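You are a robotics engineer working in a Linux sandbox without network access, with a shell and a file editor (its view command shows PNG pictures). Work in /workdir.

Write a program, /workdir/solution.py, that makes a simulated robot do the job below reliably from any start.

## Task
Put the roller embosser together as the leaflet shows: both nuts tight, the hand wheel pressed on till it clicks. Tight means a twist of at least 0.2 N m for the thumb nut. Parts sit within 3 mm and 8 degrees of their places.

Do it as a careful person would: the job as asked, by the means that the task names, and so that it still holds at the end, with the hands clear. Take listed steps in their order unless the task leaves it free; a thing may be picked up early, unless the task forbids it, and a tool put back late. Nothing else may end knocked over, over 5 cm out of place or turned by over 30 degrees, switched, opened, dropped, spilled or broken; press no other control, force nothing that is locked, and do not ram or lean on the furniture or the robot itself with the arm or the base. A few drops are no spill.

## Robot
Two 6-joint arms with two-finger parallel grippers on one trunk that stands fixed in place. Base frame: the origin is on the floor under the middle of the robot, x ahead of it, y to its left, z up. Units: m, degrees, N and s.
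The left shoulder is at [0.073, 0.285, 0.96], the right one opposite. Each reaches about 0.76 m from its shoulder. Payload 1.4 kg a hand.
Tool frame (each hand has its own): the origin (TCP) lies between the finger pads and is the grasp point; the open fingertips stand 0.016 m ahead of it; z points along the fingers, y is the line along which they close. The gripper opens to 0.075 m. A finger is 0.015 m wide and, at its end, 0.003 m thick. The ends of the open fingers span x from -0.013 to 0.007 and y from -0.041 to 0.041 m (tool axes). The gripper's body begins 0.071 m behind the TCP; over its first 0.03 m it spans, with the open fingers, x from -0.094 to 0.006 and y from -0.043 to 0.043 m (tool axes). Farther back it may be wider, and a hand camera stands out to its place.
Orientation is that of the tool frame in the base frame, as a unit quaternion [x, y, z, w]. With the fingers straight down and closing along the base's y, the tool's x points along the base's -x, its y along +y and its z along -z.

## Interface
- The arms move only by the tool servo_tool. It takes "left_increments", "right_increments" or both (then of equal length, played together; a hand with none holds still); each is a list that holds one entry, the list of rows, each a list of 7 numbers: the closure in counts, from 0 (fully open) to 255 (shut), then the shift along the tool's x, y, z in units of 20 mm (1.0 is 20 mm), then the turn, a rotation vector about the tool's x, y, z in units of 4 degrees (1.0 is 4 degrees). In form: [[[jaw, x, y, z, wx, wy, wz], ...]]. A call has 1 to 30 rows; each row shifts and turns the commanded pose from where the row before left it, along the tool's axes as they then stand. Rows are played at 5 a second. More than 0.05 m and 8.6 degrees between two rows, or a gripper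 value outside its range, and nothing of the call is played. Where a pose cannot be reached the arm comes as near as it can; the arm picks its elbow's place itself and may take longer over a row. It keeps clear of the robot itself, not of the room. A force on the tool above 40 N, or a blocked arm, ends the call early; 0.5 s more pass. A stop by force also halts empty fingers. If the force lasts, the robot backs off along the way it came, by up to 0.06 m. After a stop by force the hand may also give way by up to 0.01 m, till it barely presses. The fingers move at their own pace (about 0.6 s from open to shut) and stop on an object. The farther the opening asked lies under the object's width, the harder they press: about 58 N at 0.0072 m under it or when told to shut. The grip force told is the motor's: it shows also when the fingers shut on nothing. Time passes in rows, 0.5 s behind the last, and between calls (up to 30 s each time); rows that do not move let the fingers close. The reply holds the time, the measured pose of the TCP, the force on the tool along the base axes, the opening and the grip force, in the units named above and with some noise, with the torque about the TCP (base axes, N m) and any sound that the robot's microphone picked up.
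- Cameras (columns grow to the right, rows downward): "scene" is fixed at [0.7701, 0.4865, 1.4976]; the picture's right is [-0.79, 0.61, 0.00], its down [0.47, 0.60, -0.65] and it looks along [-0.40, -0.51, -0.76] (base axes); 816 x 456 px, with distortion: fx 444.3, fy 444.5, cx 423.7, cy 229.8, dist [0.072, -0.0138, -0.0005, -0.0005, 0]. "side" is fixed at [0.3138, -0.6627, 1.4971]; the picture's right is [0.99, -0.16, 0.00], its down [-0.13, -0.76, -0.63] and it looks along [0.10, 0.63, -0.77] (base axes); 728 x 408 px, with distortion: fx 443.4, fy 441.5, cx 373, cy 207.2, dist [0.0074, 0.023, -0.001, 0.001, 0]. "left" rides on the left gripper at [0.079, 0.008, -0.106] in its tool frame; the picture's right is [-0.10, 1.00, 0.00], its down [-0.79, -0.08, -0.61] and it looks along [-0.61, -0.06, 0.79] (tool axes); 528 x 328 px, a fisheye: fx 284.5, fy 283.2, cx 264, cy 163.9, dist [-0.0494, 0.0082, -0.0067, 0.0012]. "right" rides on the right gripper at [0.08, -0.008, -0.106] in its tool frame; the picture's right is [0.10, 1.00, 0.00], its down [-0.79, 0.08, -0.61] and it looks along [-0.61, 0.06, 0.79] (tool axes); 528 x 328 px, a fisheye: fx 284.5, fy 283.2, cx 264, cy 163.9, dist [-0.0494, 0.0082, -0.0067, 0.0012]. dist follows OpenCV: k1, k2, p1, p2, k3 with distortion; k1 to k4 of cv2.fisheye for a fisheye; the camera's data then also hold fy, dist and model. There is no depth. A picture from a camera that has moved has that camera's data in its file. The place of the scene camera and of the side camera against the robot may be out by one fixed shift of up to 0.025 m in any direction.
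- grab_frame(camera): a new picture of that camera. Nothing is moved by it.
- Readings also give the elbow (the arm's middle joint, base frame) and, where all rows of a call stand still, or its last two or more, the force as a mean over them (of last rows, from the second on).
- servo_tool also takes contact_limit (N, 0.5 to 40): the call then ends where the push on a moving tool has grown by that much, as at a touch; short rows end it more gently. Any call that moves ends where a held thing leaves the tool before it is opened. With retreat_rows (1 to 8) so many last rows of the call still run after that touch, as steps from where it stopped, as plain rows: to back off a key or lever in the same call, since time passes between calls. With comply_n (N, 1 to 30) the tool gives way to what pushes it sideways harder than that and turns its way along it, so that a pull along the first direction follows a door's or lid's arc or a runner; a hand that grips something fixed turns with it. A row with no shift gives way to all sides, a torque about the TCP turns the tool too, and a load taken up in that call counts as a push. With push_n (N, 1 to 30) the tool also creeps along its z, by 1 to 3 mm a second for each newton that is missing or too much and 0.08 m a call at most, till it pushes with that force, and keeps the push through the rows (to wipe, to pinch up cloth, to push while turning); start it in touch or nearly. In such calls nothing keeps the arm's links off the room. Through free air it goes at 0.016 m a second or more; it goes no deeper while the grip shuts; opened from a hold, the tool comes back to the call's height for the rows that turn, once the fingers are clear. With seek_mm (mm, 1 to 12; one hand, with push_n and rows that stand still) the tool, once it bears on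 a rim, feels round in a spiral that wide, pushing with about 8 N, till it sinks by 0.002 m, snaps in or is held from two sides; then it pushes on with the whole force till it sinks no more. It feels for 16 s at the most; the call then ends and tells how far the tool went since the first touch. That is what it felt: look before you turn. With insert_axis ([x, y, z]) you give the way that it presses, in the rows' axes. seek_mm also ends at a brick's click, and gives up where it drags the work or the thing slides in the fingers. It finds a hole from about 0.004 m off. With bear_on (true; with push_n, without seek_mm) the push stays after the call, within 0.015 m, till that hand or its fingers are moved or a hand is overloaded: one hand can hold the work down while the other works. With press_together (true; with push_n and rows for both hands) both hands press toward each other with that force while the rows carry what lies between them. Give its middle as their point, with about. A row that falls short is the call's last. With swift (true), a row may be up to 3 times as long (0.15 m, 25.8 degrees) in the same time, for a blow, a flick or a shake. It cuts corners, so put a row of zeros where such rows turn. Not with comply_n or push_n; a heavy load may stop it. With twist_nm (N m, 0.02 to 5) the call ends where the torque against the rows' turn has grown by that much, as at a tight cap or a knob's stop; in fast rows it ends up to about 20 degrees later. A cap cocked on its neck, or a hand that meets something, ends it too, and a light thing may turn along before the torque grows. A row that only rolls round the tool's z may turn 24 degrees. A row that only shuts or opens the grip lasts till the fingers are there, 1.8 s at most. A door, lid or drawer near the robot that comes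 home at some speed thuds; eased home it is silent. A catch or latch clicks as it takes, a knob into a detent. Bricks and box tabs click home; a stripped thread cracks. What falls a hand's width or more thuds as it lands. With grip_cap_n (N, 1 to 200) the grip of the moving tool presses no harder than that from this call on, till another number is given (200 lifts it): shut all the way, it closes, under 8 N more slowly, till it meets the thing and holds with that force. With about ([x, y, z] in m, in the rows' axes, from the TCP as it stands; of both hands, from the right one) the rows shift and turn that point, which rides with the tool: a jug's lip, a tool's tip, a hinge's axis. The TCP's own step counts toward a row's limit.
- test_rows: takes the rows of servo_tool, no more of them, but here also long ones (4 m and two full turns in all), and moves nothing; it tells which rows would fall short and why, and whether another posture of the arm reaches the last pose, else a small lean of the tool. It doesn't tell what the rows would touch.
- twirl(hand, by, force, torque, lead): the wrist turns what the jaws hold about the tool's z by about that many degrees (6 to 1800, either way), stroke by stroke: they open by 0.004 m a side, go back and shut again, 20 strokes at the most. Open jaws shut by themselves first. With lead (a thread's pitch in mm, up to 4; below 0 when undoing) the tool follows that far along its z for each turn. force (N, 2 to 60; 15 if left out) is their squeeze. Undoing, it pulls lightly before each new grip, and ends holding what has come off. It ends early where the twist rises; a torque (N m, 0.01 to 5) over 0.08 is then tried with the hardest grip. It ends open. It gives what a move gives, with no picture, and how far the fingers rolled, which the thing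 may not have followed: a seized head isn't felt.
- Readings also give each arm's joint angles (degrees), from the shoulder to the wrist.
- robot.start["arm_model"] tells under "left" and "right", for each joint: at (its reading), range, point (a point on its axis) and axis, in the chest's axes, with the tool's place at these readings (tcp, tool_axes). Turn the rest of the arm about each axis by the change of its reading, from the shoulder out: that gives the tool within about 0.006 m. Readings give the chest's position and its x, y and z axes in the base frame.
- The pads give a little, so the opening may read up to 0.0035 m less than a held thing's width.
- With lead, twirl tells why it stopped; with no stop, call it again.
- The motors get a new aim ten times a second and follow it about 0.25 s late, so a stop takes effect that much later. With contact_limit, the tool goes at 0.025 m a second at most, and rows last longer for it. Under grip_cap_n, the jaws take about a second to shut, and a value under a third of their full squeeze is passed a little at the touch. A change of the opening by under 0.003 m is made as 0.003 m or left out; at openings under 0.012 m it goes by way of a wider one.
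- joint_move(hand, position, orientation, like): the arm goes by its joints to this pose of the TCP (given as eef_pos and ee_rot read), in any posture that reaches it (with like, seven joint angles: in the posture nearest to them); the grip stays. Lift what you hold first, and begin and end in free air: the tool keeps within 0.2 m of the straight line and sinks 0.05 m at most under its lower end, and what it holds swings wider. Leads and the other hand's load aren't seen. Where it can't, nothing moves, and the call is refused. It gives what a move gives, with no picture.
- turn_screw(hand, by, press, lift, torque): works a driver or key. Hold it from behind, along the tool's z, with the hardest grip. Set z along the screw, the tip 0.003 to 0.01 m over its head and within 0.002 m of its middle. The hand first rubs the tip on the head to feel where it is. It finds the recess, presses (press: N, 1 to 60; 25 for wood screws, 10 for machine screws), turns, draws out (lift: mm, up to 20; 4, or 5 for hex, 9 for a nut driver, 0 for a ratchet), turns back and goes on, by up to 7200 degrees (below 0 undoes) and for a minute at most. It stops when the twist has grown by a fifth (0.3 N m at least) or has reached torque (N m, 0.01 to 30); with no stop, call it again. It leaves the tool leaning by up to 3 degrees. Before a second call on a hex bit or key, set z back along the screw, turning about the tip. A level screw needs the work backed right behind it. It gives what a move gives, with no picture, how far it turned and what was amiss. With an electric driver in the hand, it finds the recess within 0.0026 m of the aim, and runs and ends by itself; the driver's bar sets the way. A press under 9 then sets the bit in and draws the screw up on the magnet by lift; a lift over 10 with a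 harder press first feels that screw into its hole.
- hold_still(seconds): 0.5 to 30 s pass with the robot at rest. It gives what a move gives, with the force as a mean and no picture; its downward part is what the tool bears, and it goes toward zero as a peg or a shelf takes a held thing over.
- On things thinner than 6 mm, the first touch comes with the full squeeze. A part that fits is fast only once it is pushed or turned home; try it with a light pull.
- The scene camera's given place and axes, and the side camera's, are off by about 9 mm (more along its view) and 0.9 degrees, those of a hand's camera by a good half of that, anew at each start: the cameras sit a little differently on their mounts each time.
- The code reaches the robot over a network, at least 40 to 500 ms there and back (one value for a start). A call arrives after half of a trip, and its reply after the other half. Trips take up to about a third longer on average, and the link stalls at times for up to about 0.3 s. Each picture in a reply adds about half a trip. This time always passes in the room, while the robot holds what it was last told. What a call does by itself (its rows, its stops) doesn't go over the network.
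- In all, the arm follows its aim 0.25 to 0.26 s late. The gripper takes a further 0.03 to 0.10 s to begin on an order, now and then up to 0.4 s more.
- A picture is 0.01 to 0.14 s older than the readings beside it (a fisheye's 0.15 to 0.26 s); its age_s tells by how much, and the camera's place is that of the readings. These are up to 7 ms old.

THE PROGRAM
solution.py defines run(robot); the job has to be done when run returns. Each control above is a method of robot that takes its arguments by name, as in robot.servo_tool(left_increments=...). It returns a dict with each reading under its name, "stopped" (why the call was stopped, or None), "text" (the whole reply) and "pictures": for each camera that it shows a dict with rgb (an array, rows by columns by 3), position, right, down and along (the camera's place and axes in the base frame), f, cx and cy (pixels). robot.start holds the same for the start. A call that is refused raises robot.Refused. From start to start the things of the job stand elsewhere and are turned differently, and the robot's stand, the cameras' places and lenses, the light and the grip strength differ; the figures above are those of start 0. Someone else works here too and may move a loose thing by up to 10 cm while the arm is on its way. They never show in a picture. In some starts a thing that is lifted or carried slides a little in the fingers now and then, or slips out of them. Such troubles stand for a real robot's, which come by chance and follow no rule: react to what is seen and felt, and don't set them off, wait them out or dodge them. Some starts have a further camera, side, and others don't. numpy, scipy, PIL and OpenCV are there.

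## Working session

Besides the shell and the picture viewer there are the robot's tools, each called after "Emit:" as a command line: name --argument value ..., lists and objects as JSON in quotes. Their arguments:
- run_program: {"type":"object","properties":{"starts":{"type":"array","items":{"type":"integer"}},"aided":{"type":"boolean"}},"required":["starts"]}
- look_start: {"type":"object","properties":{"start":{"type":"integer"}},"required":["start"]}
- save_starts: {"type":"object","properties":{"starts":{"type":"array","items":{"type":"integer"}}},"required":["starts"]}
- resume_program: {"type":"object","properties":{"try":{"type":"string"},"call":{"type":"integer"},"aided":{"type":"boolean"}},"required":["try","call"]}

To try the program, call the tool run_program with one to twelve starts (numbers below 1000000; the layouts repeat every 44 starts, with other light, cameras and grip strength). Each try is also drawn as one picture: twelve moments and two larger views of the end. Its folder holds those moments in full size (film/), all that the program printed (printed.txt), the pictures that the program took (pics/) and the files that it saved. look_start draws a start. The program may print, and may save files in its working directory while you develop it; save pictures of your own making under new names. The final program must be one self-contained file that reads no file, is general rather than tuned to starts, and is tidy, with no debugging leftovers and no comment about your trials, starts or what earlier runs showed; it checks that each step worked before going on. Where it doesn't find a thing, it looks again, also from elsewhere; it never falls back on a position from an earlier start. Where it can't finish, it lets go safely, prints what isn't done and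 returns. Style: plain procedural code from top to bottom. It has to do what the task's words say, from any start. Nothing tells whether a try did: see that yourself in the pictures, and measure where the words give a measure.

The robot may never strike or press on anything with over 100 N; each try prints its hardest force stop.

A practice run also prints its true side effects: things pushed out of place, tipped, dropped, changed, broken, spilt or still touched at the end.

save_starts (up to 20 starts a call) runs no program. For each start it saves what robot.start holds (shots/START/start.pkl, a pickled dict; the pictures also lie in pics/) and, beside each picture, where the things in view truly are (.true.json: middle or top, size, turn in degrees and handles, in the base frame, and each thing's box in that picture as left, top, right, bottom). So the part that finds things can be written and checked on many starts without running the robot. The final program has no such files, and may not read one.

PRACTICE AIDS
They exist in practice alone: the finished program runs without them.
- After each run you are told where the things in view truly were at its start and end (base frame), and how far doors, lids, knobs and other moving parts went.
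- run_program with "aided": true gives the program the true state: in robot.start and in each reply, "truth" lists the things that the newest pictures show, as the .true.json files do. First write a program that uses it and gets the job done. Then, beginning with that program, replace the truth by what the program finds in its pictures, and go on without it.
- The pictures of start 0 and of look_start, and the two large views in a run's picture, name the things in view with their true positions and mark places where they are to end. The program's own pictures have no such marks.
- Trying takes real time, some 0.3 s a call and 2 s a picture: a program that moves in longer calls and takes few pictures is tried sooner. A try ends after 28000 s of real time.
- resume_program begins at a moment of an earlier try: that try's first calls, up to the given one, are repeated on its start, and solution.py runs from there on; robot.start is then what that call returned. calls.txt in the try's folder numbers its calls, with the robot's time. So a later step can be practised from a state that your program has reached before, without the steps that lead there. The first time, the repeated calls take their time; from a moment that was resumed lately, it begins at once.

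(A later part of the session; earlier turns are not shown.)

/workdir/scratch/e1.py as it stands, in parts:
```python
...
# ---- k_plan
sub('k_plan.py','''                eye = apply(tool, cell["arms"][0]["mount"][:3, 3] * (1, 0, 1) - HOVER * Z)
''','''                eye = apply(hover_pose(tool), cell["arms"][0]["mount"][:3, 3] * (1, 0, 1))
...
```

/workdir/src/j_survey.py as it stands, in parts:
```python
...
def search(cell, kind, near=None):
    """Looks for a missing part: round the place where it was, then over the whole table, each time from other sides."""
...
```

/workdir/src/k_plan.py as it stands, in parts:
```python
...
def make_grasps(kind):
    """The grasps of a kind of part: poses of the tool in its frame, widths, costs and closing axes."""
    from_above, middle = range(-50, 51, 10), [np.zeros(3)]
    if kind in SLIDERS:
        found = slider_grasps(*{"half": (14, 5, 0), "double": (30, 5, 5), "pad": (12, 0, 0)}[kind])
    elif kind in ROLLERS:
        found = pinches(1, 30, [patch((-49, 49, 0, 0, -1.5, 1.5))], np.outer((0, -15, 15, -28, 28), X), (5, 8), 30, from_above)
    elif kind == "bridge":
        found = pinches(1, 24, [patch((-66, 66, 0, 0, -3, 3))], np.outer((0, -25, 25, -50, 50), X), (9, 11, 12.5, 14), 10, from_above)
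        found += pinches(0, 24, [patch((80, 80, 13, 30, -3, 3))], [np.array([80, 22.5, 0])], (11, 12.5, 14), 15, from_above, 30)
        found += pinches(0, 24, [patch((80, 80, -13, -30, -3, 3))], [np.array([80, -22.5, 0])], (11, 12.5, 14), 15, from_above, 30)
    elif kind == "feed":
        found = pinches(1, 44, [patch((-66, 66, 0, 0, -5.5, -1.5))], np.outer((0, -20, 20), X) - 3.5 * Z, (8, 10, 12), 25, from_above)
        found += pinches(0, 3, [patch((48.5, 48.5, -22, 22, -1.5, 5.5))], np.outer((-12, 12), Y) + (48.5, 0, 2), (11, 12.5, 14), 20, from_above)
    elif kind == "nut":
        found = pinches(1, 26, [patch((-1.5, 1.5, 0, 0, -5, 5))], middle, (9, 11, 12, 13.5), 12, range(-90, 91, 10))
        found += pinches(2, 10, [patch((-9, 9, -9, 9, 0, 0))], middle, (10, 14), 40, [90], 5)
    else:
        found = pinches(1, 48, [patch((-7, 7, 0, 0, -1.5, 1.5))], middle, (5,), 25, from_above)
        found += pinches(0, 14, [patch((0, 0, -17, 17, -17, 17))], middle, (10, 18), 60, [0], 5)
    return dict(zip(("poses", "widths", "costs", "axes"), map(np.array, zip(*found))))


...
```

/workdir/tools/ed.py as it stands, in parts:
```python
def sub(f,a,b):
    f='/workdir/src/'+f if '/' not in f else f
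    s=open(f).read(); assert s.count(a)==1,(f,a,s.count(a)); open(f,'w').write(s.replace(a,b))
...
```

```bash
cd /workdir && cat scratch/p6.py; cat tools/off.py; cat src/c_arm.py; sed -n 1,103p src/d_parts.py
```

```text
exec(open('scratch/p5.py').read().split("    for P in resting")[0])
g=c['grasps']['bridge'];P=resting_places(c,t)[0];b=station(c,t,P,'take')
def desc(k): T=g['poses'][k];return (round(np.degrees(np.arctan2(T[0,2],-T[2,2]))),round(T[0,0]),round(1000*T[0,3]),round(1000*apply(T,(0,0,.016))[2],1))
print(P[:3,3],c['mat']['pose'][2,3])
print('goal L',sorted({desc(k)[:2] for k in np.flatnonzero(np.isfinite(goal['best'][0]))}))
print('take L',sorted({desc(k)[:2] for k in np.flatnonzero(np.isfinite(b['best'][0]))}))
# offline helpers
import sys; sys.path[:0]=['/workdir/tools']
from lib import *
exec(src())
from sheet import sheet
from truth import things as truth_of
np.set_printoptions(suppress=True,precision=2,linewidth=200)
U=np.array([1000]*3+[57.3]*3)
NAME={'embosser frame':'frame','half bearing':'half','double bearing':'double','spring pad':'pad','rubber roller':'rubber','flower roller':'flower','top bridge':'bridge','feed plate':'feed','thumb nut':'nut','hand wheel':'wheel'}
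def drawn(view,things,others=None,s=2,g=0.7):
    im=cv2.resize((255*(view['rgb']/255)**g).astype(np.uint8),None,fx=s,fy=s,interpolation=cv2.INTER_CUBIC)
    for t in things:
        e=edges_of(view,t,*visible_outline(view,t,things if others is None else others))
        for u in e['pixels']: cv2.circle(im,(int(((u[0]+.5)*s-.5)*16),int(((u[1]+.5)*s-.5)*16)),8,(0,255,255),-1,cv2.LINE_AA,4)
    return im
def load_survey(path):
    R,A,T=pickle.load(open(path,'rb'))
    for a in A: a.update(error=usual_error(a),mount=a['given mount'],held=None,beyond=np.zeros(6));a['error weights']=first_error_weights(a)
    V=[]
    for r in R:
        v=dict(r,arm=A[r['hand']=='right'],**edge_images(r['rgb']));v['camera']=expected_camera(v);V.append(v)
    return {'arms':A,'things':[],'fixed':[]},V
def report(cell,s,T=None):
    T=T or truth_of(s);mat=cell['mat'];T0=truth_of(s%44)
    w=[t for t in T0 if t['name']=='hand wheel'][0];M=shift(*w['centre'])@turn(Z,w['yaw']+180)@shift(-.026,.19,-.024);C=M@inverse(mat['pose']);out=[]
    for kind,n in COUNTS.items():
        F=[f for f in cell['things'] if f['kind']==kind];o=kind[:3]
        for f in F:
            c=apply(C@f['pose'],{'frame':(0,0,.056),'rubber':(.0095,0,0)}.get(kind,(0,0,0)))
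            t=min((t for t in T if NAME.get(t['name'])==kind),key=lambda t:np.linalg.norm(c-t['centre']));d=np.linalg.norm(c-t['centre'])*1000
            tilt=angle_between(f['pose'][:3,2],Z);dt=abs(tilt-t['tilt'])
            if kind in('rubber','flower','wheel'): dt=0
            if kind=='frame': dt=abs((heading(f['pose'][:3,0])-t['yaw']+180)%360-180)
            if kind in('double','pad','nut'): dt=min(dt,abs(180-tilt-t['tilt']))
            o+=f" {f['support']*100:.0f}"+(f"!!({d:.0f},{tilt:.0f}|{t['tilt']})" if d>4 or dt>8 else '')
        if len(F)<n: o+=' !!MISSING'
        out.append(o)
    return f"mat {mat['support']:.2f} {gap(M,mat['pose'])[:3]*1000} "+' '.join(out)
def truth_cell(s):
    """a cell with true poses and nominal arms"""
    T=truth_of(s);w=[t for t in T if t['name']=='hand wheel'][0];M=shift(*w['centre'])@turn(Z,w['yaw']+180)@shift(-.026,.19,-.024)
    st=pickle.load(open(f'/workdir/shots/{s}/start.pkl','rb'))
    cell=make_cell(type('R',(),{'start':st}))
    cell['mat']=make_thing('mat',M);cell.update(ground=make_thing("ground",M),rests=make_thing("rests",M),leaflet=make_thing("leaflet",M@LEAFLET_ON_MAT))
    for t in T:
        k=NAME.get(t['name'])
        if not k: continue
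        R=turn(Z,t['yaw']);c=np.array(t['centre'])
        if k in('rubber','flower','wheel'): R=pose(M[:3,:3])@turn(Z,-90)
        elif t['tilt']==180: R=R@turn(X,180)
        elif abs(t['tilt']-90)<3: R=R@turn(Y,90)
        elif t['tilt']>1:
            b=beyond_mat(cell,c);o=M[:3,b.argmax()];o=o*np.sign(o@(c-M[:3,3]));tl=t['tilt']
            R=turn(np.cross(Z,o),min(tl,180-tl))@R@(turn(X,180) if tl>90 else np.eye(4))
        P=shift(*c)@R@shift(*-np.array({'frame':(0,0,.056),'rubber':(.0095,0,0)}.get(k,(0,0,0))))
        cell['things'].append(make_thing(k,P))
    cell['frame']=[t for t in cell['things'] if t['kind']=='frame'][0]
    return cell


# ---------------------------------------------------------------- the arms' kinematics

DOWN = np.diag([-1.0, 1.0, -1.0])
SHOULDER_OUT, UPPER_ARM, WRIST = 0.020, 0.264, 0.074
FOREARM, FOREARM_KINK = np.hypot(0.245, 0.060), np.arctan2(0.060, 0.245)
HAND = np.array([0.044, 0.0, 0.1663])
# Joints: swing, shoulder, elbow, wrist pitch, wrist yaw, roll.
JOINT_LOW = np.radians([-110, -40, 36, -84, -80, -114])
JOINT_HIGH = np.radians([110, 110, 168, 84, 80, 114])
# An arm's error: offsets of the six joints, sag of shoulder, elbow and wrist, shift and tilt of its base.
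USUAL_ERROR = np.r_[np.zeros(6), np.radians([0.5, 0, 1.2]), np.zeros(3), np.radians([0, -0.8])]
ERROR_SPREAD = np.r_[np.radians([0.6, 0.7, 0.8, 3.5, 2, 3, 0.5, 1.2, 0.8]), 0.03, 0.01, 0.01, np.radians([0.3, 0.5])]


def tool_at(arm, joints):
    """Tool poses for joint angles (one set or an array of sets)."""
    swing, shoulder, elbow, pitch, yaw, roll = np.moveaxis(np.asarray(joints, float), -1, 0)
    fore, link = shoulder + elbow - FOREARM_KINK, shoulder + elbow + pitch
    out = SHOULDER_OUT + UPPER_ARM * np.sin(shoulder) + FOREARM * np.sin(fore) + WRIST * np.sin(link)
    up = UPPER_ARM * np.cos(shoulder) + FOREARM * np.cos(fore) + WRIST * np.cos(link)
    rotation = (Rotation.from_euler("ZYX", np.stack([swing, link - np.pi, yaw], -1))
                * Rotation.from_rotvec(-roll[..., None] * Z)).as_matrix() @ DOWN
    tools = np.zeros(np.shape(swing) + (4, 4))
    tools[..., :3, :3], tools[..., 3, 3] = rotation, 1
    tools[..., :3, 3] = arm["shoulder"] + np.stack([out * np.cos(swing), out * np.sin(swing), up], -1) + rotation @ HAND
    return tools


def joints_at(arm, tools):
    """Joint angles for tool poses; for a pose beyond the reach the elbow's angle goes on falling."""
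    rotation = tools[..., :3, :3] @ DOWN
    x, y, up = np.moveaxis(tools[..., :3, 3] - tools[..., :3, :3] @ HAND - arm["shoulder"], -1, 0)
    swing = np.arctan2(y, x)
    cosine, sine = np.cos(swing)[..., None], np.sin(swing)[..., None]
    ahead = cosine * rotation[..., 0, :] + sine * rotation[..., 1, :]
    aside = cosine * rotation[..., 1, :] - sine * rotation[..., 0, :]
    link = np.pi + np.arctan2(ahead[..., 2], rotation[..., 2, 2])
    out, up = np.hypot(x, y) - SHOULDER_OUT - WRIST * np.sin(link), up - WRIST * np.cos(link)
    stretch = (out ** 2 + up ** 2 - UPPER_ARM ** 2 - FOREARM ** 2) / (2 * UPPER_ARM * FOREARM)
    bend = np.arccos(np.clip(stretch, -1, 1))
    shoulder = np.arctan2(out, up) - np.arctan2(FOREARM * np.sin(bend), UPPER_ARM + FOREARM * np.cos(bend))
    elbow = bend + FOREARM_KINK
    return np.stack([swing, shoulder, elbow - 3 * np.maximum(stretch - 1, 0), link - shoulder - elbow,
                     -np.arcsin(np.clip(aside[..., 2], -1, 1)), -np.arctan2(aside[..., 0], aside[..., 1])], -1)


def joint_errors(error, joints):
    """What the readings of the joints miss: a fixed offset each, and sag under the arm's weight."""
    upper, fore, link = np.moveaxis(np.sin(np.cumsum(joints[..., 1:4], -1) - [0, FOREARM_KINK, 0]), -1, 0)
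    sag = np.stack([upper + 0.6 * fore + 0.4 * link - 0.9, fore + 0.6 * link - 0.9, link - 0.3], -1) * error[6:9]
    return error[:6] + sag @ np.eye(6)[1:4]


def base_error(arm, error):
    return nudged(np.eye(4), np.r_[error[9:14], 0], arm["shoulder"])


def true_tool(arm, read, error=None):
    """Where the tool is when it reads so."""
    error = arm["error"] if error is None else error
    joints = joints_at(arm, read)
    return base_error(arm, error) @ tool_at(arm, joints + joint_errors(error, joints))


def read_joints(arm, tools):
    """The joint readings at which the tool truly has these poses."""
    joints = joints_at(arm, inverse(base_error(arm, arm["error"])) @ tools)
    return joints - joint_errors(arm["error"], joints - arm["error"][:6])


def joint_room(arm, tools):
    """How far (degrees) the joint nearest to its end is from it, both as read and in truth."""
    both = np.stack([read_joints(arm, tools), joints_at(arm, tools)])
    return np.degrees(np.minimum(both - JOINT_LOW, JOINT_HIGH - both).min((0, -1)))


def tip_error(arm, error):
    read = tool_at(arm, np.radians([-120 * arm["shoulder"][1] / 3, 25, 90, 60, 0, 0]))
    return (true_tool(arm, read, error) - read)[:3, 3]


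def usual_error(arm, wrist_offsets=(0, 0, 0)):
    error = USUAL_ERROR + np.r_[0, 0, 0, wrist_offsets, np.zeros(8)]
    error[9:12] = -tip_error(arm, error)
    return error


def first_error_weights(arm):
    """The errors are small, and they nearly cancel at the fingertips in the middle of the work space."""
    slopes = np.transpose([tip_error(arm, step) for step in np.eye(14) * 1e-4]) * 1e4
    return np.diag(ERROR_SPREAD ** -2.0) + slopes.T @ slopes / (4 * MM) ** 2


# ---------------------------------------------------------------- the parts of the kit and the gripper (mm)

AXIS_Y, SLOT_X, STUD_Y = 17.5, 80.0, 21.0
BASE_TOP, SILL, POST_TOP, STUD_TOP, PIN_TOP = 12.3, 24.0, 95.0, 111.4, 104.0
FEED_X, FEED_Y, FEED_TOP, FEED_PIN_TOP = 58.0, -34.5, 48.0, 56.5
ROLLERS, COLLAR = ("rubber", "flower"), 7 * MM
MAT_HALF, MAT_RIM, MAT_THICKNESS = np.array([150.0, 380.0]), 6.0, 9.0


def frame_shape():
    """The origin is under the middle of the base; x runs toward the hand wheel, y away from the feed plate."""
    boxes, rods = [(-94, 94, -62, 62.5, 0, BASE_TOP)], []
    for s in (-1, 1):
        boxes.append((s * 73.8, s * 86.2, AXIS_Y - 11.3, AXIS_Y + 11.3, BASE_TOP, SILL))
        boxes.append((s * 52, s * 64, FEED_Y - 11.8, FEED_Y + 11.8, BASE_TOP, FEED_TOP))
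        rods.append((2, (s * FEED_X, FEED_Y, FEED_TOP), FEED_PIN_TOP - FEED_TOP, 1.9))
        for t in (-1, 1):
            boxes.append((s * 73.8, s * 86.2, AXIS_Y + t * 11.3, AXIS_Y + t * 30.1, BASE_TOP, POST_TOP))
            top, radius = (STUD_TOP, 2.8) if s == t else (PIN_TOP, 2.2)
            rods.append((2, (s * SLOT_X, AXIS_Y + t * STUD_Y, POST_TOP), top - POST_TOP, radius))
    return make_shape(boxes, rods, step=2)


def slider_shape(height, upper_groove, lower_groove):
    boxes = [(-9.5, 9.5, -5.5, 5.5, lower_groove - height / 2, height / 2 - upper_groove)]
    for t in (-1, 1):
        boxes.append((-9.5, 9.5, t * 5.5, t * 11, -height / 2, height / 2))
        boxes += [(s * 6.5, s * 9.5, t * 11, t * 16, -height / 2, height / 2) for s in (-1, 1)]
    return make_shape(boxes)


def roller_shape(with_stub):
    rods = [(0, (-92, 0, 0), 189 if with_stub else 184, 4.9), (0, (-49.5, 0, 0), 99, 15),
            (0, (-70, 0, 0), 4.5, 7), (0, (65.5, 0, 0), 4.5, 7)]
    return make_shape([], rods + [(0, (97, 0, 0), 14, 3.8)] * with_stub, step=1.5)


SHAPES = {
    "frame": frame_shape(),
    "half": slider_shape(14, 5, 0),
    "double": slider_shape(30, 5, 5),
    "pad": slider_shape(12, 0, 0),
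    "rubber": roller_shape(True),
    "flower": roller_shape(False),
    "bridge": make_shape([(-68, 68, -12, 12, -3, 3), (68, 92, -30, 30, -3, 3), (-68, -92, -30, 30, -3, 3)], [],
                         [(2, (s * SLOT_X, t * STUD_Y, z), 3.2) for s in (-1, 1) for t in (-1, 1) for z in (-3, 3)], 1.5),
    "feed": make_shape([(-66, 66, -22, 22, -5.5, -1.5), (47, 50, -22, 22, -1.5, 5.5), (-47, -50, -22, 22, -1.5, 5.5)], [],
                       [(2, (s * FEED_X, 0, z), 2.7) for s in (-1, 1) for z in (-5.5, -1.5)], 1.5),
    "nut": make_shape([], [(2, (0, 0, -5), 10, 13)], [(2, (0, 0, z), 2.8) for z in (-5, 5)]),
    "wheel": make_shape([], [(0, (-7, 0, 0), 14, 24)], [(0, (x, 0, 0), 4) for x in (-7, 7)]),
    "mat": make_shape([np.r_[np.outer(MAT_HALF - MAT_RIM, (-1, 1)).ravel(), -0.6, 0]], step=5),
    "ground": make_shape([(-900, 900, -900, 900, -99, -MAT_THICKNESS), np.r_[np.outer(MAT_HALF, (-1, 1)).ravel(), -99, 0]], step=300),
    "rests": make_shape([(50, 112, y - 5, y + 5, 0, 8) for y in (180, 320)] + [(84, 128, y - 5, y + 5, 0, 8) for y in (-320, -220)]
                        + [(x - 3, x + 3, 215, 285, 0, 5) for x in (-111, -77, -32, 2)]
                        + [(x - 3, x + 3, -205, -175, 0, 8) for x in (6, 46)], step=3),
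    "stand": make_shape([(-100, 163, -450, 450, 835, 863)], step=12),
    "leaflet": make_shape([(0, 310, -380, 140, -100, 0)], step=15),
}
LEAFLET_ON_MAT = shift(168 * MM, 0, -MAT_THICKNESS * MM) @ turn(Y, -63)
COUNTS = {"frame": 1, "bridge": 1, "rubber": 1, "flower": 1, "feed": 1, "wheel": 1, "pad": 2, "half": 4, "double": 2, "nut": 2}

# Cross sections of a finger: z, the x of its back edge, its thickness. Its front lies at x = 6.
FINGER = np.array([(16, -4.7, 2.6), (8, -13.2, 4.2), (-12, -29.8, 8.0), (-26, -45, 14.0), (-42, -94, 20.7), (-57, -94, 23)])
FINGER_CORNERS = [np.array([(x, y, z) for z, back, thickness in pair for x in (6, back) for y in (0, thickness)]) * MM
                  for pair in (FINGER[[0, 1, 2]], FINGER[[2, 3]], FINGER[[3, 4, 5]])]
FINGER_PIECES = [hull_planes(corners) for corners in FINGER_CORNERS]
GRIPPER_BODY = make_shape([(-96, 8, -48, 48, -100, -56), (-74, -14, -30, 30, -200, -100),
                           (-14, 70, -12, 12, -114, -100), (66, 98, -22, 22, -124, -92)], step=20)


def finger_ridges():
    """Points along the four long edges of a finger and across its tip."""
    z = np.r_[16:-12:-2, -12:-58:-3]
    back, thickness = [np.interp(-z, -FINGER[:, 0], FINGER[:, k]) for k in (1, 2)]
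    ridges = [np.c_[x, y, z] for x in (np.full(len(z), 6), back) for y in (np.zeros(len(z)), thickness)]
    return np.vstack(ridges + [[(x, y, 16) for x in (-2, 0.6, 3.3) for y in (0, 2.6)]]) * MM


FINGER_RIDGES = finger_ridges()


def gripper_shape(opening):
    """Convex pieces and edge points of the gripper in the tool's frame."""
    moved = [planes - np.outer(planes[:, 1], (0, 0, 0, opening / 2)) for planes in FINGER_PIECES]
    points = FINGER_RIDGES + opening / 2 * Y
    return {"pieces": moved + [planes * (1, -1, 1, 1) for planes in moved] + GRIPPER_BODY["pieces"],
            "points": np.vstack([points, points * (1, -1, 1), GRIPPER_BODY["points"], GRIPPER_BODY["corners"]])}


def finger_edges(opening):
    """Points and tangents on the outline that the fingers show to their own camera."""
    outer = np.array([(6, 0, 16), (6, 2.6, 16), (6, 8.0, -12), (6, 19.8, -40)])
    inner = np.array([(-4.7, 0, 16), (-13.2, 0, 8), (-26.5, 0.4, -8), (-36, 0.9, -20)])
    points, tangents = [], []
    for line in (outer, inner) if opening > 0.03 else (outer,):
        for a, b in zip(line[:-1], line[1:]):
            places = spaced(0, np.linalg.norm(b - a), 0.8)
            points.append((a + places[:, None] * unit(b - a)) * MM + opening / 2 * Y)
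            tangents.append(np.tile(unit(b - a), (len(places), 1)))
    points, tangents = np.vstack(points), np.vstack(tangents)
    return np.vstack([points, points * (1, -1, 1)]), np.vstack([tangents, tangents * (1, -1, 1)])
```

```bash
cd /workdir && export OMP_NUM_THREADS=1 OPENBLAS_NUM_THREADS=1 && cat scratch/p5.py && python3 scratch/p6.py 3 && cat tools/ed.py
```

```text
import sys; sys.path[:0]=['/workdir/tools']
from off import *
for s in map(int,sys.argv[1:]):
    c=truth_cell(s);F=c['frame'];F['pose']=working_place(c)
    for S in SEATS[:10]:
        t=[t for t in c['things'] if t['kind']==S['kind'] and not t['seat']][0];t['pose']=F['pose']@S['pose'];t['seat']=S
    t=[t for t in c['things'] if t['kind']=='bridge'][0]
    goal=station(c,t,F['pose']@SEATS[10]['pose'],'seat');st=station(c,t,t['pose'],'take',ASKEW)
    print(s,'goal',goal['best'].min(1),'start',st['best'].min(1))
    for P in resting_places(c,t):
        a,b=station(c,t,P,'lay'),station(c,t,P,'take')
        tot=(st['best']+a['best']);arm,g=np.unravel_index(tot.argmin(),tot.shape);v=a['costs'][arm,:,g].argmin()
        print((P[:2,3]*1000).round(),'%4.0f'%heading(P[:3,0]),'lay %.0f'%tot.min(),np.isfinite(tot.min()) and check_grasp(c,t,a,v,g),np.isfinite(tot.min()) and round(1000*a['checked'][v,g]['rise'],1),'on',(b['best']+goal['best']).min(1))
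3 goal [4.66 4.43] start [26.27   inf]
[0.48 0.3  0.75] 0.749
goal L [(-50, 1), (-40, 1), (-30, 1), (-20, 1), (-10, 1), (10, -1), (20, -1), (30, -1), (40, -1), (50, -1)]
take L [(-20, -1), (-10, -1), (0, -1), (0, 0), (0, 1), (10, 1), (20, 1)]
def sub(f,a,b):
    f='/workdir/src/'+f if '/' not in f else f
    s=open(f).read(); assert s.count(a)==1,(f,a,s.count(a)); open(f,'w').write(s.replace(a,b))
def redef(f,name,new):
    """replace the top-level function `name`"""
    import re
    f='/workdir/src/'+f if '/' not in f else f
    s=open(f).read(); m=re.search(r'^def '+name+r'\(.*?(?=\n\n\n|\Z)',s,re.S|re.M); assert m,name
    end='\n' if m.end()==len(s) else ''
    open(f,'w').write(s[:m.start()]+new.strip('\n')+end+s[m.end():])
```

```bash
cd /workdir && export OMP_NUM_THREADS=1 OPENBLAS_NUM_THREADS=1 && python3 - <<'E'
import sys; sys.path[:0]=['tools']
from ed import *
sub('k_plan.py',"(9, 11, 12.5, 14), 10, from_above)","(9, 11, 12.5, 14, 14.7, 15.5), 10, from_above)")
E
(python3 scratch/p3.py 3 42 0 9 > scratch/o1.txt &  python3 scratch/p3.py 28 35 39 > scratch/o2.txt; wait); cat scratch/o1.txt scratch/o2.txt
```

```text
3 [450. -64.] 122 r9/9 0s | haR18 haR36~ ruL37 doR5 doR20~ flL17 haR10 haR10 paR8 paR10 brL120* nuR12 nuR10 feR84* whR15 | strokes [180, 180] clamp [ 7.  9. 12.] 7s
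42 [404.  50.] 122 l47/47 0s | haR19 haR30 ruL21 doR5 doR126* flL18 haR11 haR13 paR12 paR92*~ brL9 nuR13 nuR15 feR22 whR17 | strokes [180, 180] clamp [ 7.  9. 13.] 8s
0 [408. -16.] 122 r28/28 0s | haR19 haR15 ruL21 doR4 doR43~ flL19 haR10 haR11 paR9 paR9 brL109*~~ nuR12 nuR11 feR22 whR15 | strokes [180, 180] clamp [ 7.  9. 12.] 5s
9 [415.  -4.] 122 r23/23 0s | haR16 haR47~ ruL21 doR5 doR7 flL19 haR10 haR12 paR7 paR12 brL124* nuR12 nuR11 feR73* whR15 | strokes [180, 180] clamp [ 7.  9. 12.] 6s
28 [450. -66.] 122 r32/32 0s | haR17 haR15 ruL37 doR35~ doR50~~ flL37 haR10 haR10 paR9 paR10 brL127* nuR22 nuR30 feR84* whR15 | strokes [180, 180] clamp [ 7.  9. 12.] 7s
35 [411.  49.] 122 l40/40 0s | haR17 haR26 ruL21 doR13 doR31 flL18 haR11 haR13 paR11 paR16 brL102*~ nuR13 nuR13 feR22 whR16 | strokes [180, 180] clamp [ 7.  9. 13.] 5s
39 [450.  84.] 122 aside double 7 l34/37 l5/5 3s | haR29 haR56~ ruL21 doR9 doR132*(4s) flL18 haR15 haR23 paR13 paR20 brL146*~~(4s) nuR22 nuR22 feR160** whR21 | strokes [140, 180] clamp [ 7.  9. 13.] 12s
```

```bash
cd /workdir && export OMP_NUM_THREADS=1 OPENBLAS_NUM_THREADS=1 && (python3 scratch/smoke.py 3 0.1 1 | tail -3 & python3 scratch/smoke.py 39 0 2 | tail -3; wait); cat tools/summ.sh
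```

```text
[380] PRESSED True t=320
[381] END t=325 cpu 13

[439] PRESSED True t=370
[440] END t=375 cpu 22

#!/bin/bash
# one-line events of a run's logs
for d in runs/$1_start*; do echo "== $d $(grep END $d/log.txt)"; grep -E "SEARCH|FAILED|SLIP|NOT SIT|STOPPED|take False|hover False|put_in False|home False|SCREWED|PRESSED|SET DOWN|Traceback|NOTE|HEARD|missing \['" $d/log.txt | grep -v "torque grew\|twist\|turn has grown" | cut -c1-${2:-130}; done
```

Emit:
run_program --starts '[3,39,13,1]' --aided true

```text
start 3: the program ran to its end; ended at 825 s after 537 calls; force stops 0; side effects: none; picture: runs/035_start3/film.png
truly, at the start (base frame, m): embosser frame middle [0.493, -0.046, 0.805], turned 129.0 degrees; half bearing middle [0.604, -0.319, 0.756], turned -12.0 degrees; double bearing middle [0.394, -0.444, 0.755], turned -106.0 degrees; half bearing middle [0.441, -0.39, 0.756], turned -90.0 degrees; spring pad middle [0.534, -0.455, 0.746], turned -136.0 degrees; half bearing middle [0.471, -0.327, 0.756], turned -136.0 degrees; double bearing middle [0.599, -0.464, 0.755], turned -27.0 degrees; half bearing middle [0.507, -0.228, 0.756], turned -90.0 degrees; spring pad middle [0.537, -0.347, 0.755], turned -54.0 degrees; rubber roller middle [0.453, 0.192, 0.764], turned 0.0 degrees; flower roller middle [0.529, 0.202, 0.764], turned -180.0 degrees; top bridge middle [0.682, 0.285, 0.752], turned -72.0 degrees; feed plate middle [0.651, -0.317, 0.762], turned -90.0 degrees; thumb nut middle [0.429, -0.277, 0.754], turned -70.0 degrees; thumb nut middle [0.477, -0.459, 0.745], turned -45.0 degrees; hand wheel middle [0.576, -0.238, 0.773], turned -180.0 degrees
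truly, at the end (base frame, m): embosser frame middle [0.451, -0.063, 0.805], turned 123.0 degrees; half bearing middle [0.393, -0.004, 0.78], turned 123.0 degrees; double bearing middle [0.48, -0.14, 0.802], turned -57.0 degrees; half bearing middle [0.393, -0.004, 0.824], turned -58.0 degrees; spring pad middle [0.394, -0.005, 0.837], turned -57.0 degrees; half bearing middle [0.48, -0.14, 0.78], turned -57.0 degrees; double bearing middle [0.393, -0.004, 0.802], turned 122.0 degrees; half bearing middle [0.479, -0.139, 0.824], turned -57.0 degrees; spring pad middle [0.48, -0.14, 0.837], turned -58.0 degrees; rubber roller middle [0.432, -0.065, 0.786], turned 33.0 degrees; flower roller middle [0.436, -0.072, 0.817], turned 33.0 degrees; top bridge middle [0.437, -0.072, 0.847], turned 122.0 degrees; feed plate middle [0.48, -0.044, 0.802], turned -57.0 degrees; thumb nut middle [0.497, -0.128, 0.855], turned 4.0 degrees; thumb nut middle [0.376, -0.016, 0.855], turned 1.0 degrees; hand wheel middle [0.381, 0.014, 0.786], turned 33.0 degrees

start 39: the program ran to its end; ended at 1115 s after 654 calls; force stops 0; side effects: none; picture: runs/035_start39/film.png
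truly, at the start (base frame, m): embosser frame middle [0.535, 0.085, 0.805], turned -124.0 degrees; half bearing middle [0.607, -0.277, 0.756], turned 176.0 degrees; double bearing middle [0.386, -0.023, 0.76], turned 122.0 degrees; half bearing middle [0.44, -0.242, 0.756], turned -90.0 degrees; spring pad middle [0.446, -0.155, 0.755], turned 83.0 degrees; half bearing middle [0.577, -0.141, 0.756], turned -132.0 degrees; double bearing middle [0.557, -0.311, 0.749], turned 119.0 degrees; half bearing middle [0.506, -0.08, 0.756], turned -90.0 degrees; spring pad middle [0.486, -0.193, 0.755], turned 95.0 degrees; rubber roller middle [0.454, 0.341, 0.764], turned 0.0 degrees; flower roller middle [0.531, 0.35, 0.764], turned -180.0 degrees; top bridge middle [0.672, 0.385, 0.752], turned 1.0 degrees; feed plate middle [0.65, -0.17, 0.762], turned -90.0 degrees; thumb nut middle [0.413, -0.299, 0.745], turned -72.0 degrees; thumb nut middle [0.501, -0.299, 0.745], turned 159.0 degrees; hand wheel middle [0.576, -0.09, 0.773], turned -180.0 degrees
truly, at the end (base frame, m): embosser frame middle [0.452, 0.086, 0.805], turned 122.0 degrees; half bearing middle [0.395, 0.145, 0.78], turned 121.0 degrees; double bearing middle [0.481, 0.009, 0.802], turned 122.0 degrees; half bearing middle [0.481, 0.009, 0.824], turned -58.0 degrees; spring pad middle [0.395, 0.144, 0.837], turned 122.0 degrees; half bearing middle [0.481, 0.009, 0.78], turned -58.0 degrees; double bearing middle [0.394, 0.145, 0.802], turned 122.0 degrees; half bearing middle [0.395, 0.145, 0.824], turned -59.0 degrees; spring pad middle [0.48, 0.01, 0.837], turned 122.0 degrees; rubber roller middle [0.433, 0.084, 0.786], turned -147.0 degrees; flower roller middle [0.437, 0.078, 0.817], turned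 -148.0 degrees; top bridge middle [0.438, 0.077, 0.847], turned -58.0 degrees; feed plate middle [0.481, 0.105, 0.802], turned 122.0 degrees; thumb nut middle [0.498, 0.02, 0.855], turned -31.0 degrees; thumb nut middle [0.377, 0.133, 0.855], turned 30.0 degrees; hand wheel middle [0.383, 0.164, 0.786], turned 32.0 degrees

start 13: the program ran to its end; ended at 935 s after 484 calls; force stops 0; side effects: none; picture: runs/035_start13/film.png
truly, at the start (base frame, m): embosser frame middle [0.389, -0.023, 0.805], turned 179.0 degrees; half bearing middle [0.436, -0.459, 0.747], turned 30.0 degrees; double bearing middle [0.538, -0.09, 0.764], turned 5.0 degrees; half bearing middle [0.343, -0.386, 0.756], turned -89.0 degrees; spring pad middle [0.434, -0.352, 0.755], turned 81.0 degrees; half bearing middle [0.32, -0.342, 0.756], turned -46.0 degrees; double bearing middle [0.552, -0.462, 0.755], turned -53.0 degrees; half bearing middle [0.407, -0.223, 0.756], turned -89.0 degrees; spring pad middle [0.363, -0.429, 0.753], turned 34.0 degrees; rubber roller middle [0.35, 0.197, 0.764], turned 1.0 degrees; flower roller middle [0.426, 0.207, 0.764], turned -179.0 degrees; top bridge middle [0.58, 0.264, 0.752], turned 94.0 degrees; feed plate middle [0.552, -0.311, 0.762], turned -89.0 degrees; thumb nut middle [0.491, -0.299, 0.754], turned 108.0 degrees; thumb nut middle [0.439, -0.295, 0.754], turned -57.0 degrees; hand wheel middle [0.477, -0.232, 0.773], turned -179.0 degrees
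truly, at the end (base frame, m): embosser frame middle [0.406, -0.046, 0.805], turned 122.0 degrees; half bearing middle [0.434, -0.124, 0.78], turned 122.0 degrees; double bearing middle [0.434, -0.124, 0.802], turned 122.0 degrees; half bearing middle [0.349, 0.012, 0.824], turned -59.0 degrees; spring pad middle [0.434, -0.124, 0.837], turned 122.0 degrees; half bearing middle [0.348, 0.013, 0.78], turned -58.0 degrees; double bearing middle [0.349, 0.013, 0.802], turned -59.0 degrees; half bearing middle [0.434, -0.123, 0.824], turned -58.0 degrees; spring pad middle [0.349, 0.012, 0.837], turned 122.0 degrees; rubber roller middle [0.387, -0.048, 0.786], turned -148.0 degrees; flower roller middle [0.392, -0.056, 0.817], turned 32.0 degrees; top bridge middle [0.392, -0.056, 0.847], turned 122.0 degrees; feed plate middle [0.436, -0.028, 0.802], turned -58.0 degrees; thumb nut middle [0.331, 0.001, 0.855], turned 141.0 degrees; thumb nut middle [0.451, -0.112, 0.855], turned 31.0 degrees; hand wheel middle [0.337, 0.032, 0.786], turned 32.0 degrees

start 1: the program ran to its end; ended at 1113 s after 669 calls; force stops 0; side effects: none; picture: runs/035_start1/film.png
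truly, at the start (base frame, m): embosser frame middle [0.46, 0.102, 0.805], turned -174.0 degrees; half bearing middle [0.47, -0.364, 0.747], turned 41.0 degrees; double bearing middle [0.632, -0.053, 0.764], turned 120.0 degrees; half bearing middle [0.431, -0.282, 0.756], turned -90.0 degrees; spring pad middle [0.414, -0.194, 0.755], turned -49.0 degrees; half bearing middle [0.542, -0.209, 0.756], turned -155.0 degrees; double bearing middle [0.416, -0.341, 0.749], turned -26.0 degrees; half bearing middle [0.497, -0.12, 0.756], turned -90.0 degrees; spring pad middle [0.612, -0.351, 0.746], turned -112.0 degrees; rubber roller middle [0.446, 0.3, 0.764], turned 0.0 degrees; flower roller middle [0.523, 0.31, 0.764], turned 180.0 degrees; top bridge middle [0.645, 0.407, 0.757], turned 36.0 degrees; feed plate middle [0.641, -0.21, 0.762], turned -90.0 degrees; thumb nut middle [0.674, -0.315, 0.754], turned 123.0 degrees; thumb nut middle [0.465, -0.181, 0.754], turned -77.0 degrees; hand wheel middle [0.567, -0.13, 0.773], turned 180.0 degrees
truly, at the end (base frame, m): embosser frame middle [0.449, 0.047, 0.805], turned 123.0 degrees; half bearing middle [0.478, -0.03, 0.78], turned 123.0 degrees; double bearing middle [0.479, -0.03, 0.802], turned 123.0 degrees; half bearing middle [0.478, -0.03, 0.824], turned -56.0 degrees; spring pad middle [0.478, -0.03, 0.837], turned -56.0 degrees; half bearing middle [0.39, 0.104, 0.78], turned -57.0 degrees; double bearing middle [0.389, 0.104, 0.802], turned 123.0 degrees; half bearing middle [0.39, 0.104, 0.824], turned -58.0 degrees; spring pad middle [0.39, 0.104, 0.837], turned -57.0 degrees; rubber roller middle [0.43, 0.044, 0.787], turned 33.0 degrees; flower roller middle [0.433, 0.038, 0.817], turned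 34.0 degrees; top bridge middle [0.434, 0.037, 0.847], turned -57.0 degrees; feed plate middle [0.478, 0.065, 0.802], turned -56.0 degrees; thumb nut middle [0.372, 0.092, 0.855], turned -163.0 degrees; thumb nut middle [0.495, -0.018, 0.855], turned 1.0 degrees; hand wheel middle [0.377, 0.123, 0.787], turned 34.0 degrees
```

```bash
cd /workdir; tools/summ.sh 035; cat runs/035_start*/printed.txt
```

```text
== runs/035_start1 [669] END t=1113 cpu 44
[153] SET DOWN
[331]   home False [-0.4   0.41  6.97]
[411] SCREWED True 6.2 t=672
[420] SET DOWN
[568] SCREWED True 6.1 t=949
[578] SET DOWN
[633]   home False [-0.9   2.63 11.95]
[658] PRESSED False t=1091
[666] NOTE heard: snap
[668] PRESSED True t=1108
== runs/035_start13 [484] END t=935 cpu 34
[32] SET DOWN
[359] SCREWED True 6.0 t=661
[420] SCREWED True 6.0 t=815
[481] NOTE heard: snap
[483] PRESSED True t=929
== runs/035_start3 [537] END t=825 cpu 37
[287] SET DOWN
[396] SCREWED True 6.0 t=582
[457] SCREWED True 6.0 t=710
[468] SET DOWN
[534] NOTE heard: snap
[536] PRESSED True t=820
== runs/035_start39 [654] END t=1115 cpu 47
[31] SET DOWN
[206] SET DOWN
[493] SCREWED True 6.1 t=794
[555] SCREWED True 6.0 t=943
[567] SET DOWN
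[583] SET DOWN
[651] NOTE heard: snap
[653] PRESSED True t=1109
```

View /workdir/runs/035_start39/film.png

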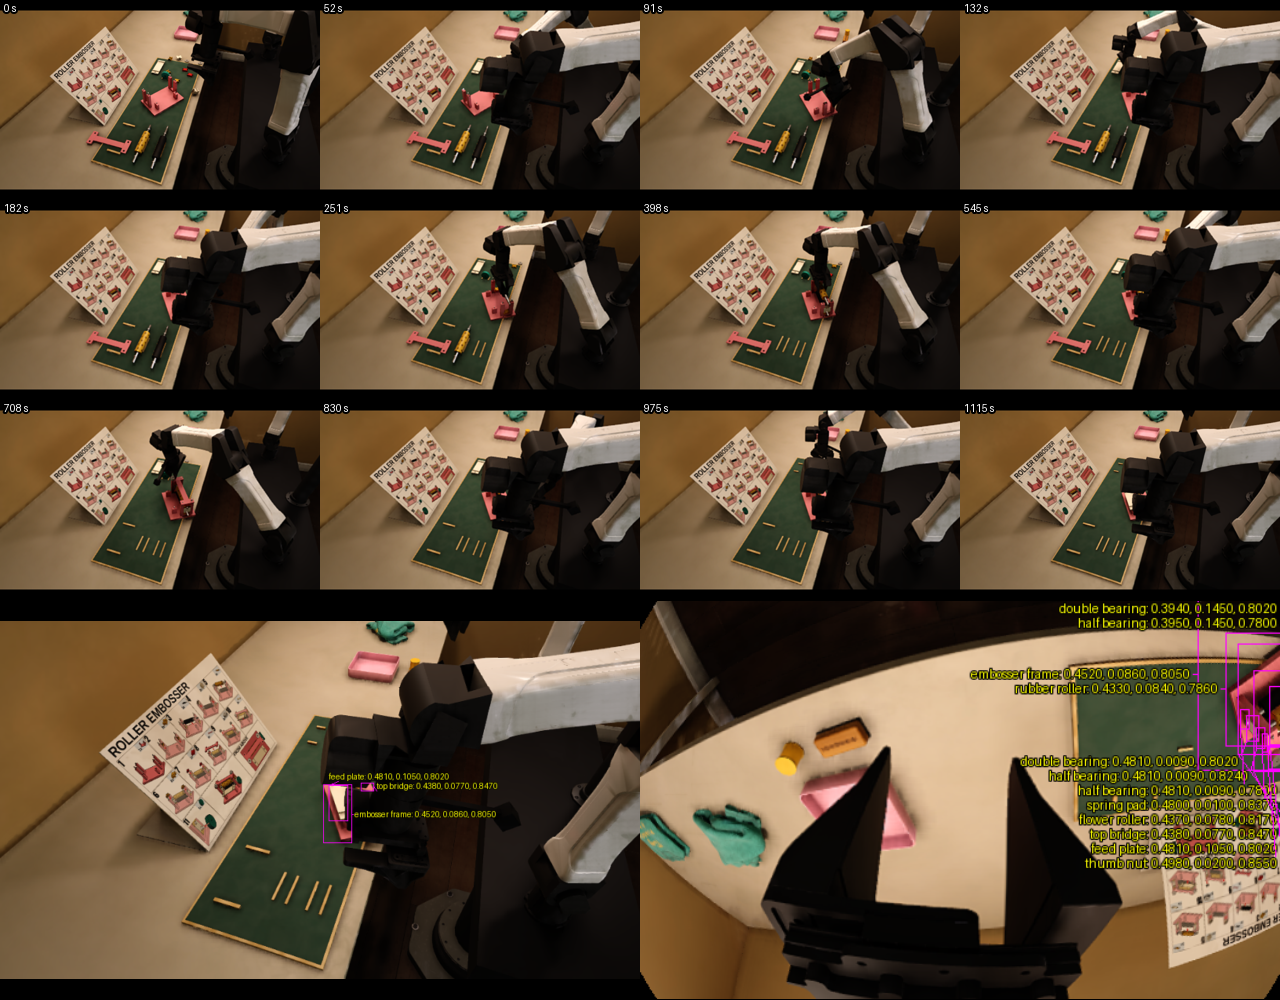

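```bash
cd /workdir && python3 - <<'E'
import re,glob
import numpy as np
for f in sorted(glob.glob('runs/03[3-5]_start*/log.txt')):
    seat=None;out=[]
    for l in open(f):
        if '==== SEAT' in l: seat=l.split('SEAT')[1].split('t=')[0].strip()
        m=re.search(r'slip \[(.*?)\]',l)
        if m:
            v=np.array(m.group(1).split(),float)
            if np.linalg.norm(v[:3])>3.5 or np.linalg.norm(v[3:])>4: out.append((l[:6],seat,v.round(1).tolist()))
    print(f,len(out));[print('   ',o) for o in out[:8]]
E
sed -n '/SEAT 14/,$p' runs/035_start1/log.txt | cut -c1-200 | head -90
```

```text
runs/033_start13/log.txt 0
runs/033_start17/log.txt 0
runs/033_start23/log.txt 0
runs/033_start43/log.txt 0
runs/034_start13/log.txt 0
runs/034_start17/log.txt 1
    ('[442] ', '13 feed plate', [-3.7, 0.4, 2.6, 0.1, 0.3, 0.1])
runs/034_start23/log.txt 3
    ('[160] ', '4 double bearing', [-1.4, 0.0, -0.8, -0.2, 7.1, 0.3])
    ('[163] ', '4 double bearing', [-1.8, 0.1, -0.3, 0.0, 7.1, -0.1])
    ('[490] ', '14 hand wheel', [-0.2, -0.1, 0.3, 0.0, -6.6, -0.1])
runs/034_start43/log.txt 0
runs/035_start1/log.txt 0
runs/035_start13/log.txt 0
runs/035_start3/log.txt 2
    ('[485] ', '13 feed plate', [-4.0, -0.1, 2.2, -0.2, -0.3, 0.0])
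    ('[488] ', '13 feed plate', [-3.8, -0.1, 2.1, -0.2, -0.7, -0.1])
runs/035_start39/log.txt 8
    ('[101] ', '1 lower half bearing', [0.8, -0.0, 2.0, -0.3, 5.8, 0.4])
    ('[104] ', '1 lower half bearing', [1.1, -0.0, 1.9, 0.2, 5.7, -0.0])
    ('[114] ', '1 lower half bearing', [0.9, -0.0, 1.9, -0.1, 5.8, 0.3])
    ('[410] ', '11 thumb nut', [0.8, 0.0, 0.5, -0.0, -6.2, -0.0])
    ('[413] ', '11 thumb nut', [0.6, 0.2, 0.8, -0.0, -6.5, -0.0])
    ('[423] ', '11 thumb nut', [0.5, 0.0, 0.9, -0.0, -6.4, -0.0])
    ('[506] ', '12 thumb nut', [-0.8, 0.1, 1.1, -0.0, -6.8, -0.0])
    ('[509] ', '12 thumb nut', [-1.2, 0.1, 1.6, -0.0, -7.0, -0.0])
[607] ==== SEAT 14 hand wheel t=1006
[607] PLAN wheel t=1006 cpu 0.0 right cost 17 moves 1 rise 0.0 open 62 w 48 skew 0
[609] hover True 0.66 [ 0.13  1.85  0.31 -0.    0.    0.59] match 0.91 beyond [-0.72  0.34  0.03  0.07  0.07  0.07]
[616] take True w 46.2 [-0.12  0.   -0.35  0.    0.13  0.  ]
[619] look F0.00 [ 0. -0.  0.] P0.63/442 slip [ 1.13 -0.04  0.32 -0.   -0.24 -0.12] at [51.44  4.14  1.38 -1.72 -1.66  1.19] true []
[622] look F0.52 [-1.36 -0.99 -0.42] P0.00/0 slip [ 1.13 -0.04  0.32 -0.   -0.24 -0.12] at [22.55  0.78 -3.93  0.55  0.21  0.46] true []
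[625]    r1  -3.5 [18.17  0.2  -0.24  0.19  0.09 -0.09] [1.2, 2.7, -0.1]
[626]    r1  -3.5 [13.72  0.16  0.55  0.3   0.1  -0.2 ] [2.1, 4.1, -1.7]
[627]    r1  -3.5 [12.93  0.56 -0.4   0.1  -0.01 -0.08] [-3.3, -6.6, -0.6]
[628]    r1  -3.5 [12.48  0.32 -0.07  0.01 -0.31  0.19] [-0.1, 1.9, -0.5]
[629]    r8   0.0 [12.38 -2.12  4.42 -0.47 -0.84  0.34] [2.1, 3.2, -0.8]
[630]    r8   0.0 [11.33 -1.2   5.78 -0.43 -0.7   0.18] [-3.4, -6.9, 0.4]
[630]   enter 14.0 -> 11.3
[631]    r1 -13.3 [10.01 -2.21  3.79 -0.83 -2.1   0.88] [0.2, 4.7, -0.6]
[632]    r8   0.0 [ 9.29 -1.77  3.76 -0.86 -2.52  0.91] [-0.6, 2.9, -1.1]
[632]   slide_down 2.0 -> 9.3
[633] look F0.63 [ 1.05 -1.06  0.17] P0.00/0 slip [ 1.13 -0.04  0.32 -0.   -0.24 -0.12] at [11.95 -0.9   2.63 -0.96 -2.57  0.89] true [(array([12.3, -0.7,  2. ]), 88)]
[633]   home False [-0.9   2.63 11.95]
[635] look F0.54 [-1.88  2.08  0.03] P0.00/0 slip [ 1.13 -0.04  0.32 -0.   -0.24 -0.12] at [11.97 -1.01  2.1   0.51  1.46 -0.82] true [(array([12.6, -2. ,  1. ]), 92)]
[638]    r1  -3.5 [18.83  0.25  0.75  0.09  0.42  0.13] [5.2, 11.2, -1.4]
[639]    r1  -3.5 [14.73 -0.65  0.12  0.14  0.54  0.12] [0.5, 2.9, 0.6]
[640]    r1  -3.5 [10.1  -0.79  0.47  0.15  0.49  0.12] [4.0, 8.4, -1.4]
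[640]   enter 14.0 -> 10.1
[641]    r1 -12.1 [ 0.08 -0.28  0.68  0.18  0.15  0.13] [1.4, 3.6, -0.9]
[641]   slide_down 2.0 -> 0.1
[642] look F0.63 [ 1.51 -0.86  0.07] P0.00/0 slip [ 1.13 -0.04  0.32 -0.   -0.24 -0.12] at [ 1.6   0.61  0.2   0.2   0.01 -0.03] true [(array([ 2. ,  0.2, -1. ]), 90)]
[642]   home True [0.61 0.2  1.6 ]
[644] put_in True
[646] look F0.58 [ 0.65 -1.4  -0.05]
[646] CHECK true [(array([ 2. ,  0.2, -1. ]), 90)]
[646]   fit True 0.52 c0.88 [ 1.04  0.44 -0.31  0.    1.11 -1.02]
[646]   fit True 0.29 c0.05 [15.66  0.01 -0.01 -0.    0.19 -0.03]
[646] SAVED wheel646
[647]        lag [ 7.14 -3.89 -0.29 -0.25 -0.03  1.04] F [-3.0, 2.6, -2.6] T [-0.05, -0.05, -0.05] w 0.0533 
[648]        lag [-0.43  0.3   0.72  0.03 -0.12  1.06] F [-0.8, -0.5, -0.4] T [-0.02, 0.03, 0.0] w 0.066 
[649] look F0.64 [-0.16 -0.55 -0.  ]
[650]        lag [ 0.11 -0.34  0.62  0.13 -0.13  1.03] F [-0.2, -0.8, 0.5] T [0.01, 0.04, -0.01] w 0.066 
[651]        lag [ 0.78 -0.45  0.73  0.2  -0.15  1.12] F [-0.7, 0.3, 0.1] T [-0.01, 0.01, 0.0] w 0.066 
[652]        lag [ 0.13  0.56  1.4   0.2  -0.41  0.81] F [-0.1, 0.8, 0.8] T [0.02, 0.02, -0.03] w 0.066 
[653]        lag [-0.29  0.3   1.4  -0.01 -0.21  0.51] F [-1.6, 0.9, 0.3] T [-0.01, -0.02, 0.01] w 0.066 
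[654]        lag [-0.66 -1.24  1.58 -0.14 -0.07  0.58] F [-0.1, 0.5, 1.6] T [-0.02, -0.02, 0.02] w 0.066 
[655]        lag [-1.18 -0.85  0.63 -0.17  0.07  0.77] F [0.5, -0.4, 0.7] T [-0.01, 0.01, -0.03] w 0.066 
[656]        lag [ 0.12 -2.95  0.53 -0.69 -0.2   1.23] F [0.04, -2.04, 0.21] T [0.25, 0.1, 0.42] w 0.035 
[657]        lag [ 0.22 -2.95  0.63 -0.58 -0.29  0.91] F [-0.06, -0.51, 0.52] T [-0.1, 0.01, 0.02] w 0.066 
[658]        lag [-1.94  2.37 -3.59  0.43  0.39  0.67] F [0.4, 0.8, -1.6] T [-0.06, 0.03, -0.04] w 0.066 
[658] PRESSED False t=1091
[658] SAVED wheel658
[659]        lag [-0.46 -0.05  0.33 -0.06 -0.01  0.79] F [0.3, -0.7, -0.2] T [0.01, 0.01, 0.0] w 0.066 
[660] look F0.63 [-0.15  0.09  0.02]
[661]        lag [-0.62 -0.35  0.62 -0.15  0.07  0.77] F [-1.9, 2.3, 0.8] T [0.04, -0.02, 0.0] w 0.066 
[662]        lag [-0.48 -0.67  2.22 -0.28  0.15  0.94] F [-1.2, 0.6, 0.7] T [-0.02, 0.02, 0.0] w 0.066 
[663]        lag [-0.28  0.58  2.19  0.06 -0.    0.95] F [-0.9, 0.2, 1.7] T [0.02, 0.01, 0.03] w 0.066 
[664]        lag [ 0.25  0.5   0.98  0.19 -0.28  0.82] F [1.6, -2.1, -0.3] T [0.04, -0.02, 0.03] w 0.066 
[665]        lag [ 0.63  0.56  2.39  0.15 -0.38  0.51] F [1.0, -0.6, 0.1] T [0.08, -0.01, 0.03] w 0.066 
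[666] NOTE heard: snap
[666]        lag [ 1.43 -1.04  1.89 -0.36 -0.42  0.66] F [-0.3, -1.72, 0.41] T [0.24, 0.06, 0.24] w 0.0357 
[667]        lag [ 1.73 -0.54  1.89 -0.31 -0.29  0.8 ] F [-0.84, -0.31, 0.05] T [0.0, -0.1, 0.02] w 0.0657 
[668]        lag [-0.12  1.72 -0.53  0.55  0.36  0.75] F [-0.6, 0.1, -1.9] T [-0.04, -0.01, -0.01] w 0.0657 
[668] PRESSED True t=1108
[668] SAVED s14
[669] END t=1113 cpu 44
```

```bash
cd /workdir && for d in runs/03[2-5]_start*; do echo $d; grep -B3 "PRESSED" $d/log.txt | grep -v "w 0.06\|PRESSED\|^--" | cut -c1-150; done; ls runs/035_start1 | tail -20; ls runs/035_start1/pics | tail -5
```

```text
runs/032_start8
runs/033_start13
runs/033_start17
runs/033_start23
runs/033_start43
runs/034_start13
runs/034_start17
[488]        lag [-0.82 -4.01  2.43 -0.79 -0.19  0.31] F [-0.67, -0.97, 0.97] T [0.24, 0.1, 0.23] w 0.0359 
runs/034_start23
[513]        lag [ 0.37 -2.9   1.21 -0.63 -0.34 -0.07] F [-0.84, -0.38, 1.03] T [0.08, 0.03, 0.17] w 0.036 
runs/034_start43
[477]        lag [-1.34 -2.6   1.26 -0.56  0.06  0.38] F [-0.64, -0.89, 1.09] T [0.2, 0.04, 0.24] w 0.036 
runs/035_start1
[656]        lag [ 0.12 -2.95  0.53 -0.69 -0.2   1.23] F [0.04, -2.04, 0.21] T [0.25, 0.1, 0.42] w 0.035 
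[666]        lag [ 1.43 -1.04  1.89 -0.36 -0.42  0.66] F [-0.3, -1.72, 0.41] T [0.24, 0.06, 0.24] w 0.0357 
runs/035_start13
[481]        lag [-2.47 -0.75 -0.6  -0.91 -0.35 -0.02] F [-1.19, -0.57, 0.89] T [0.2, 0.02, 0.32] w 0.0356 
runs/035_start3
[534]        lag [-2.54 -5.51  1.04 -1.35 -0.06 -0.19] F [0.15, -1.63, -0.29] T [0.24, 0.1, 0.28] w 0.0361 
runs/035_start39
[651]        lag [ 0.16 -2.17  1.57 -0.28 -0.34  0.5 ] F [-1.28, -1.16, 1.23] T [0.18, -0.03, 0.27] w 0.0359 
printed.txt
s0.pkl
s1.pkl
s10.pkl
s11.pkl
s12.pkl
s13.pkl
s14.pkl
s2.pkl
s3.pkl
s4.pkl
s5.pkl
s6.pkl
s7.pkl
s8.pkl
s9.pkl
solution.py
surveyed.pkl
wheel646.pkl
wheel658.pkl
702_right.png
705_left.json
705_left.png
717_left.json
717_left.png
```

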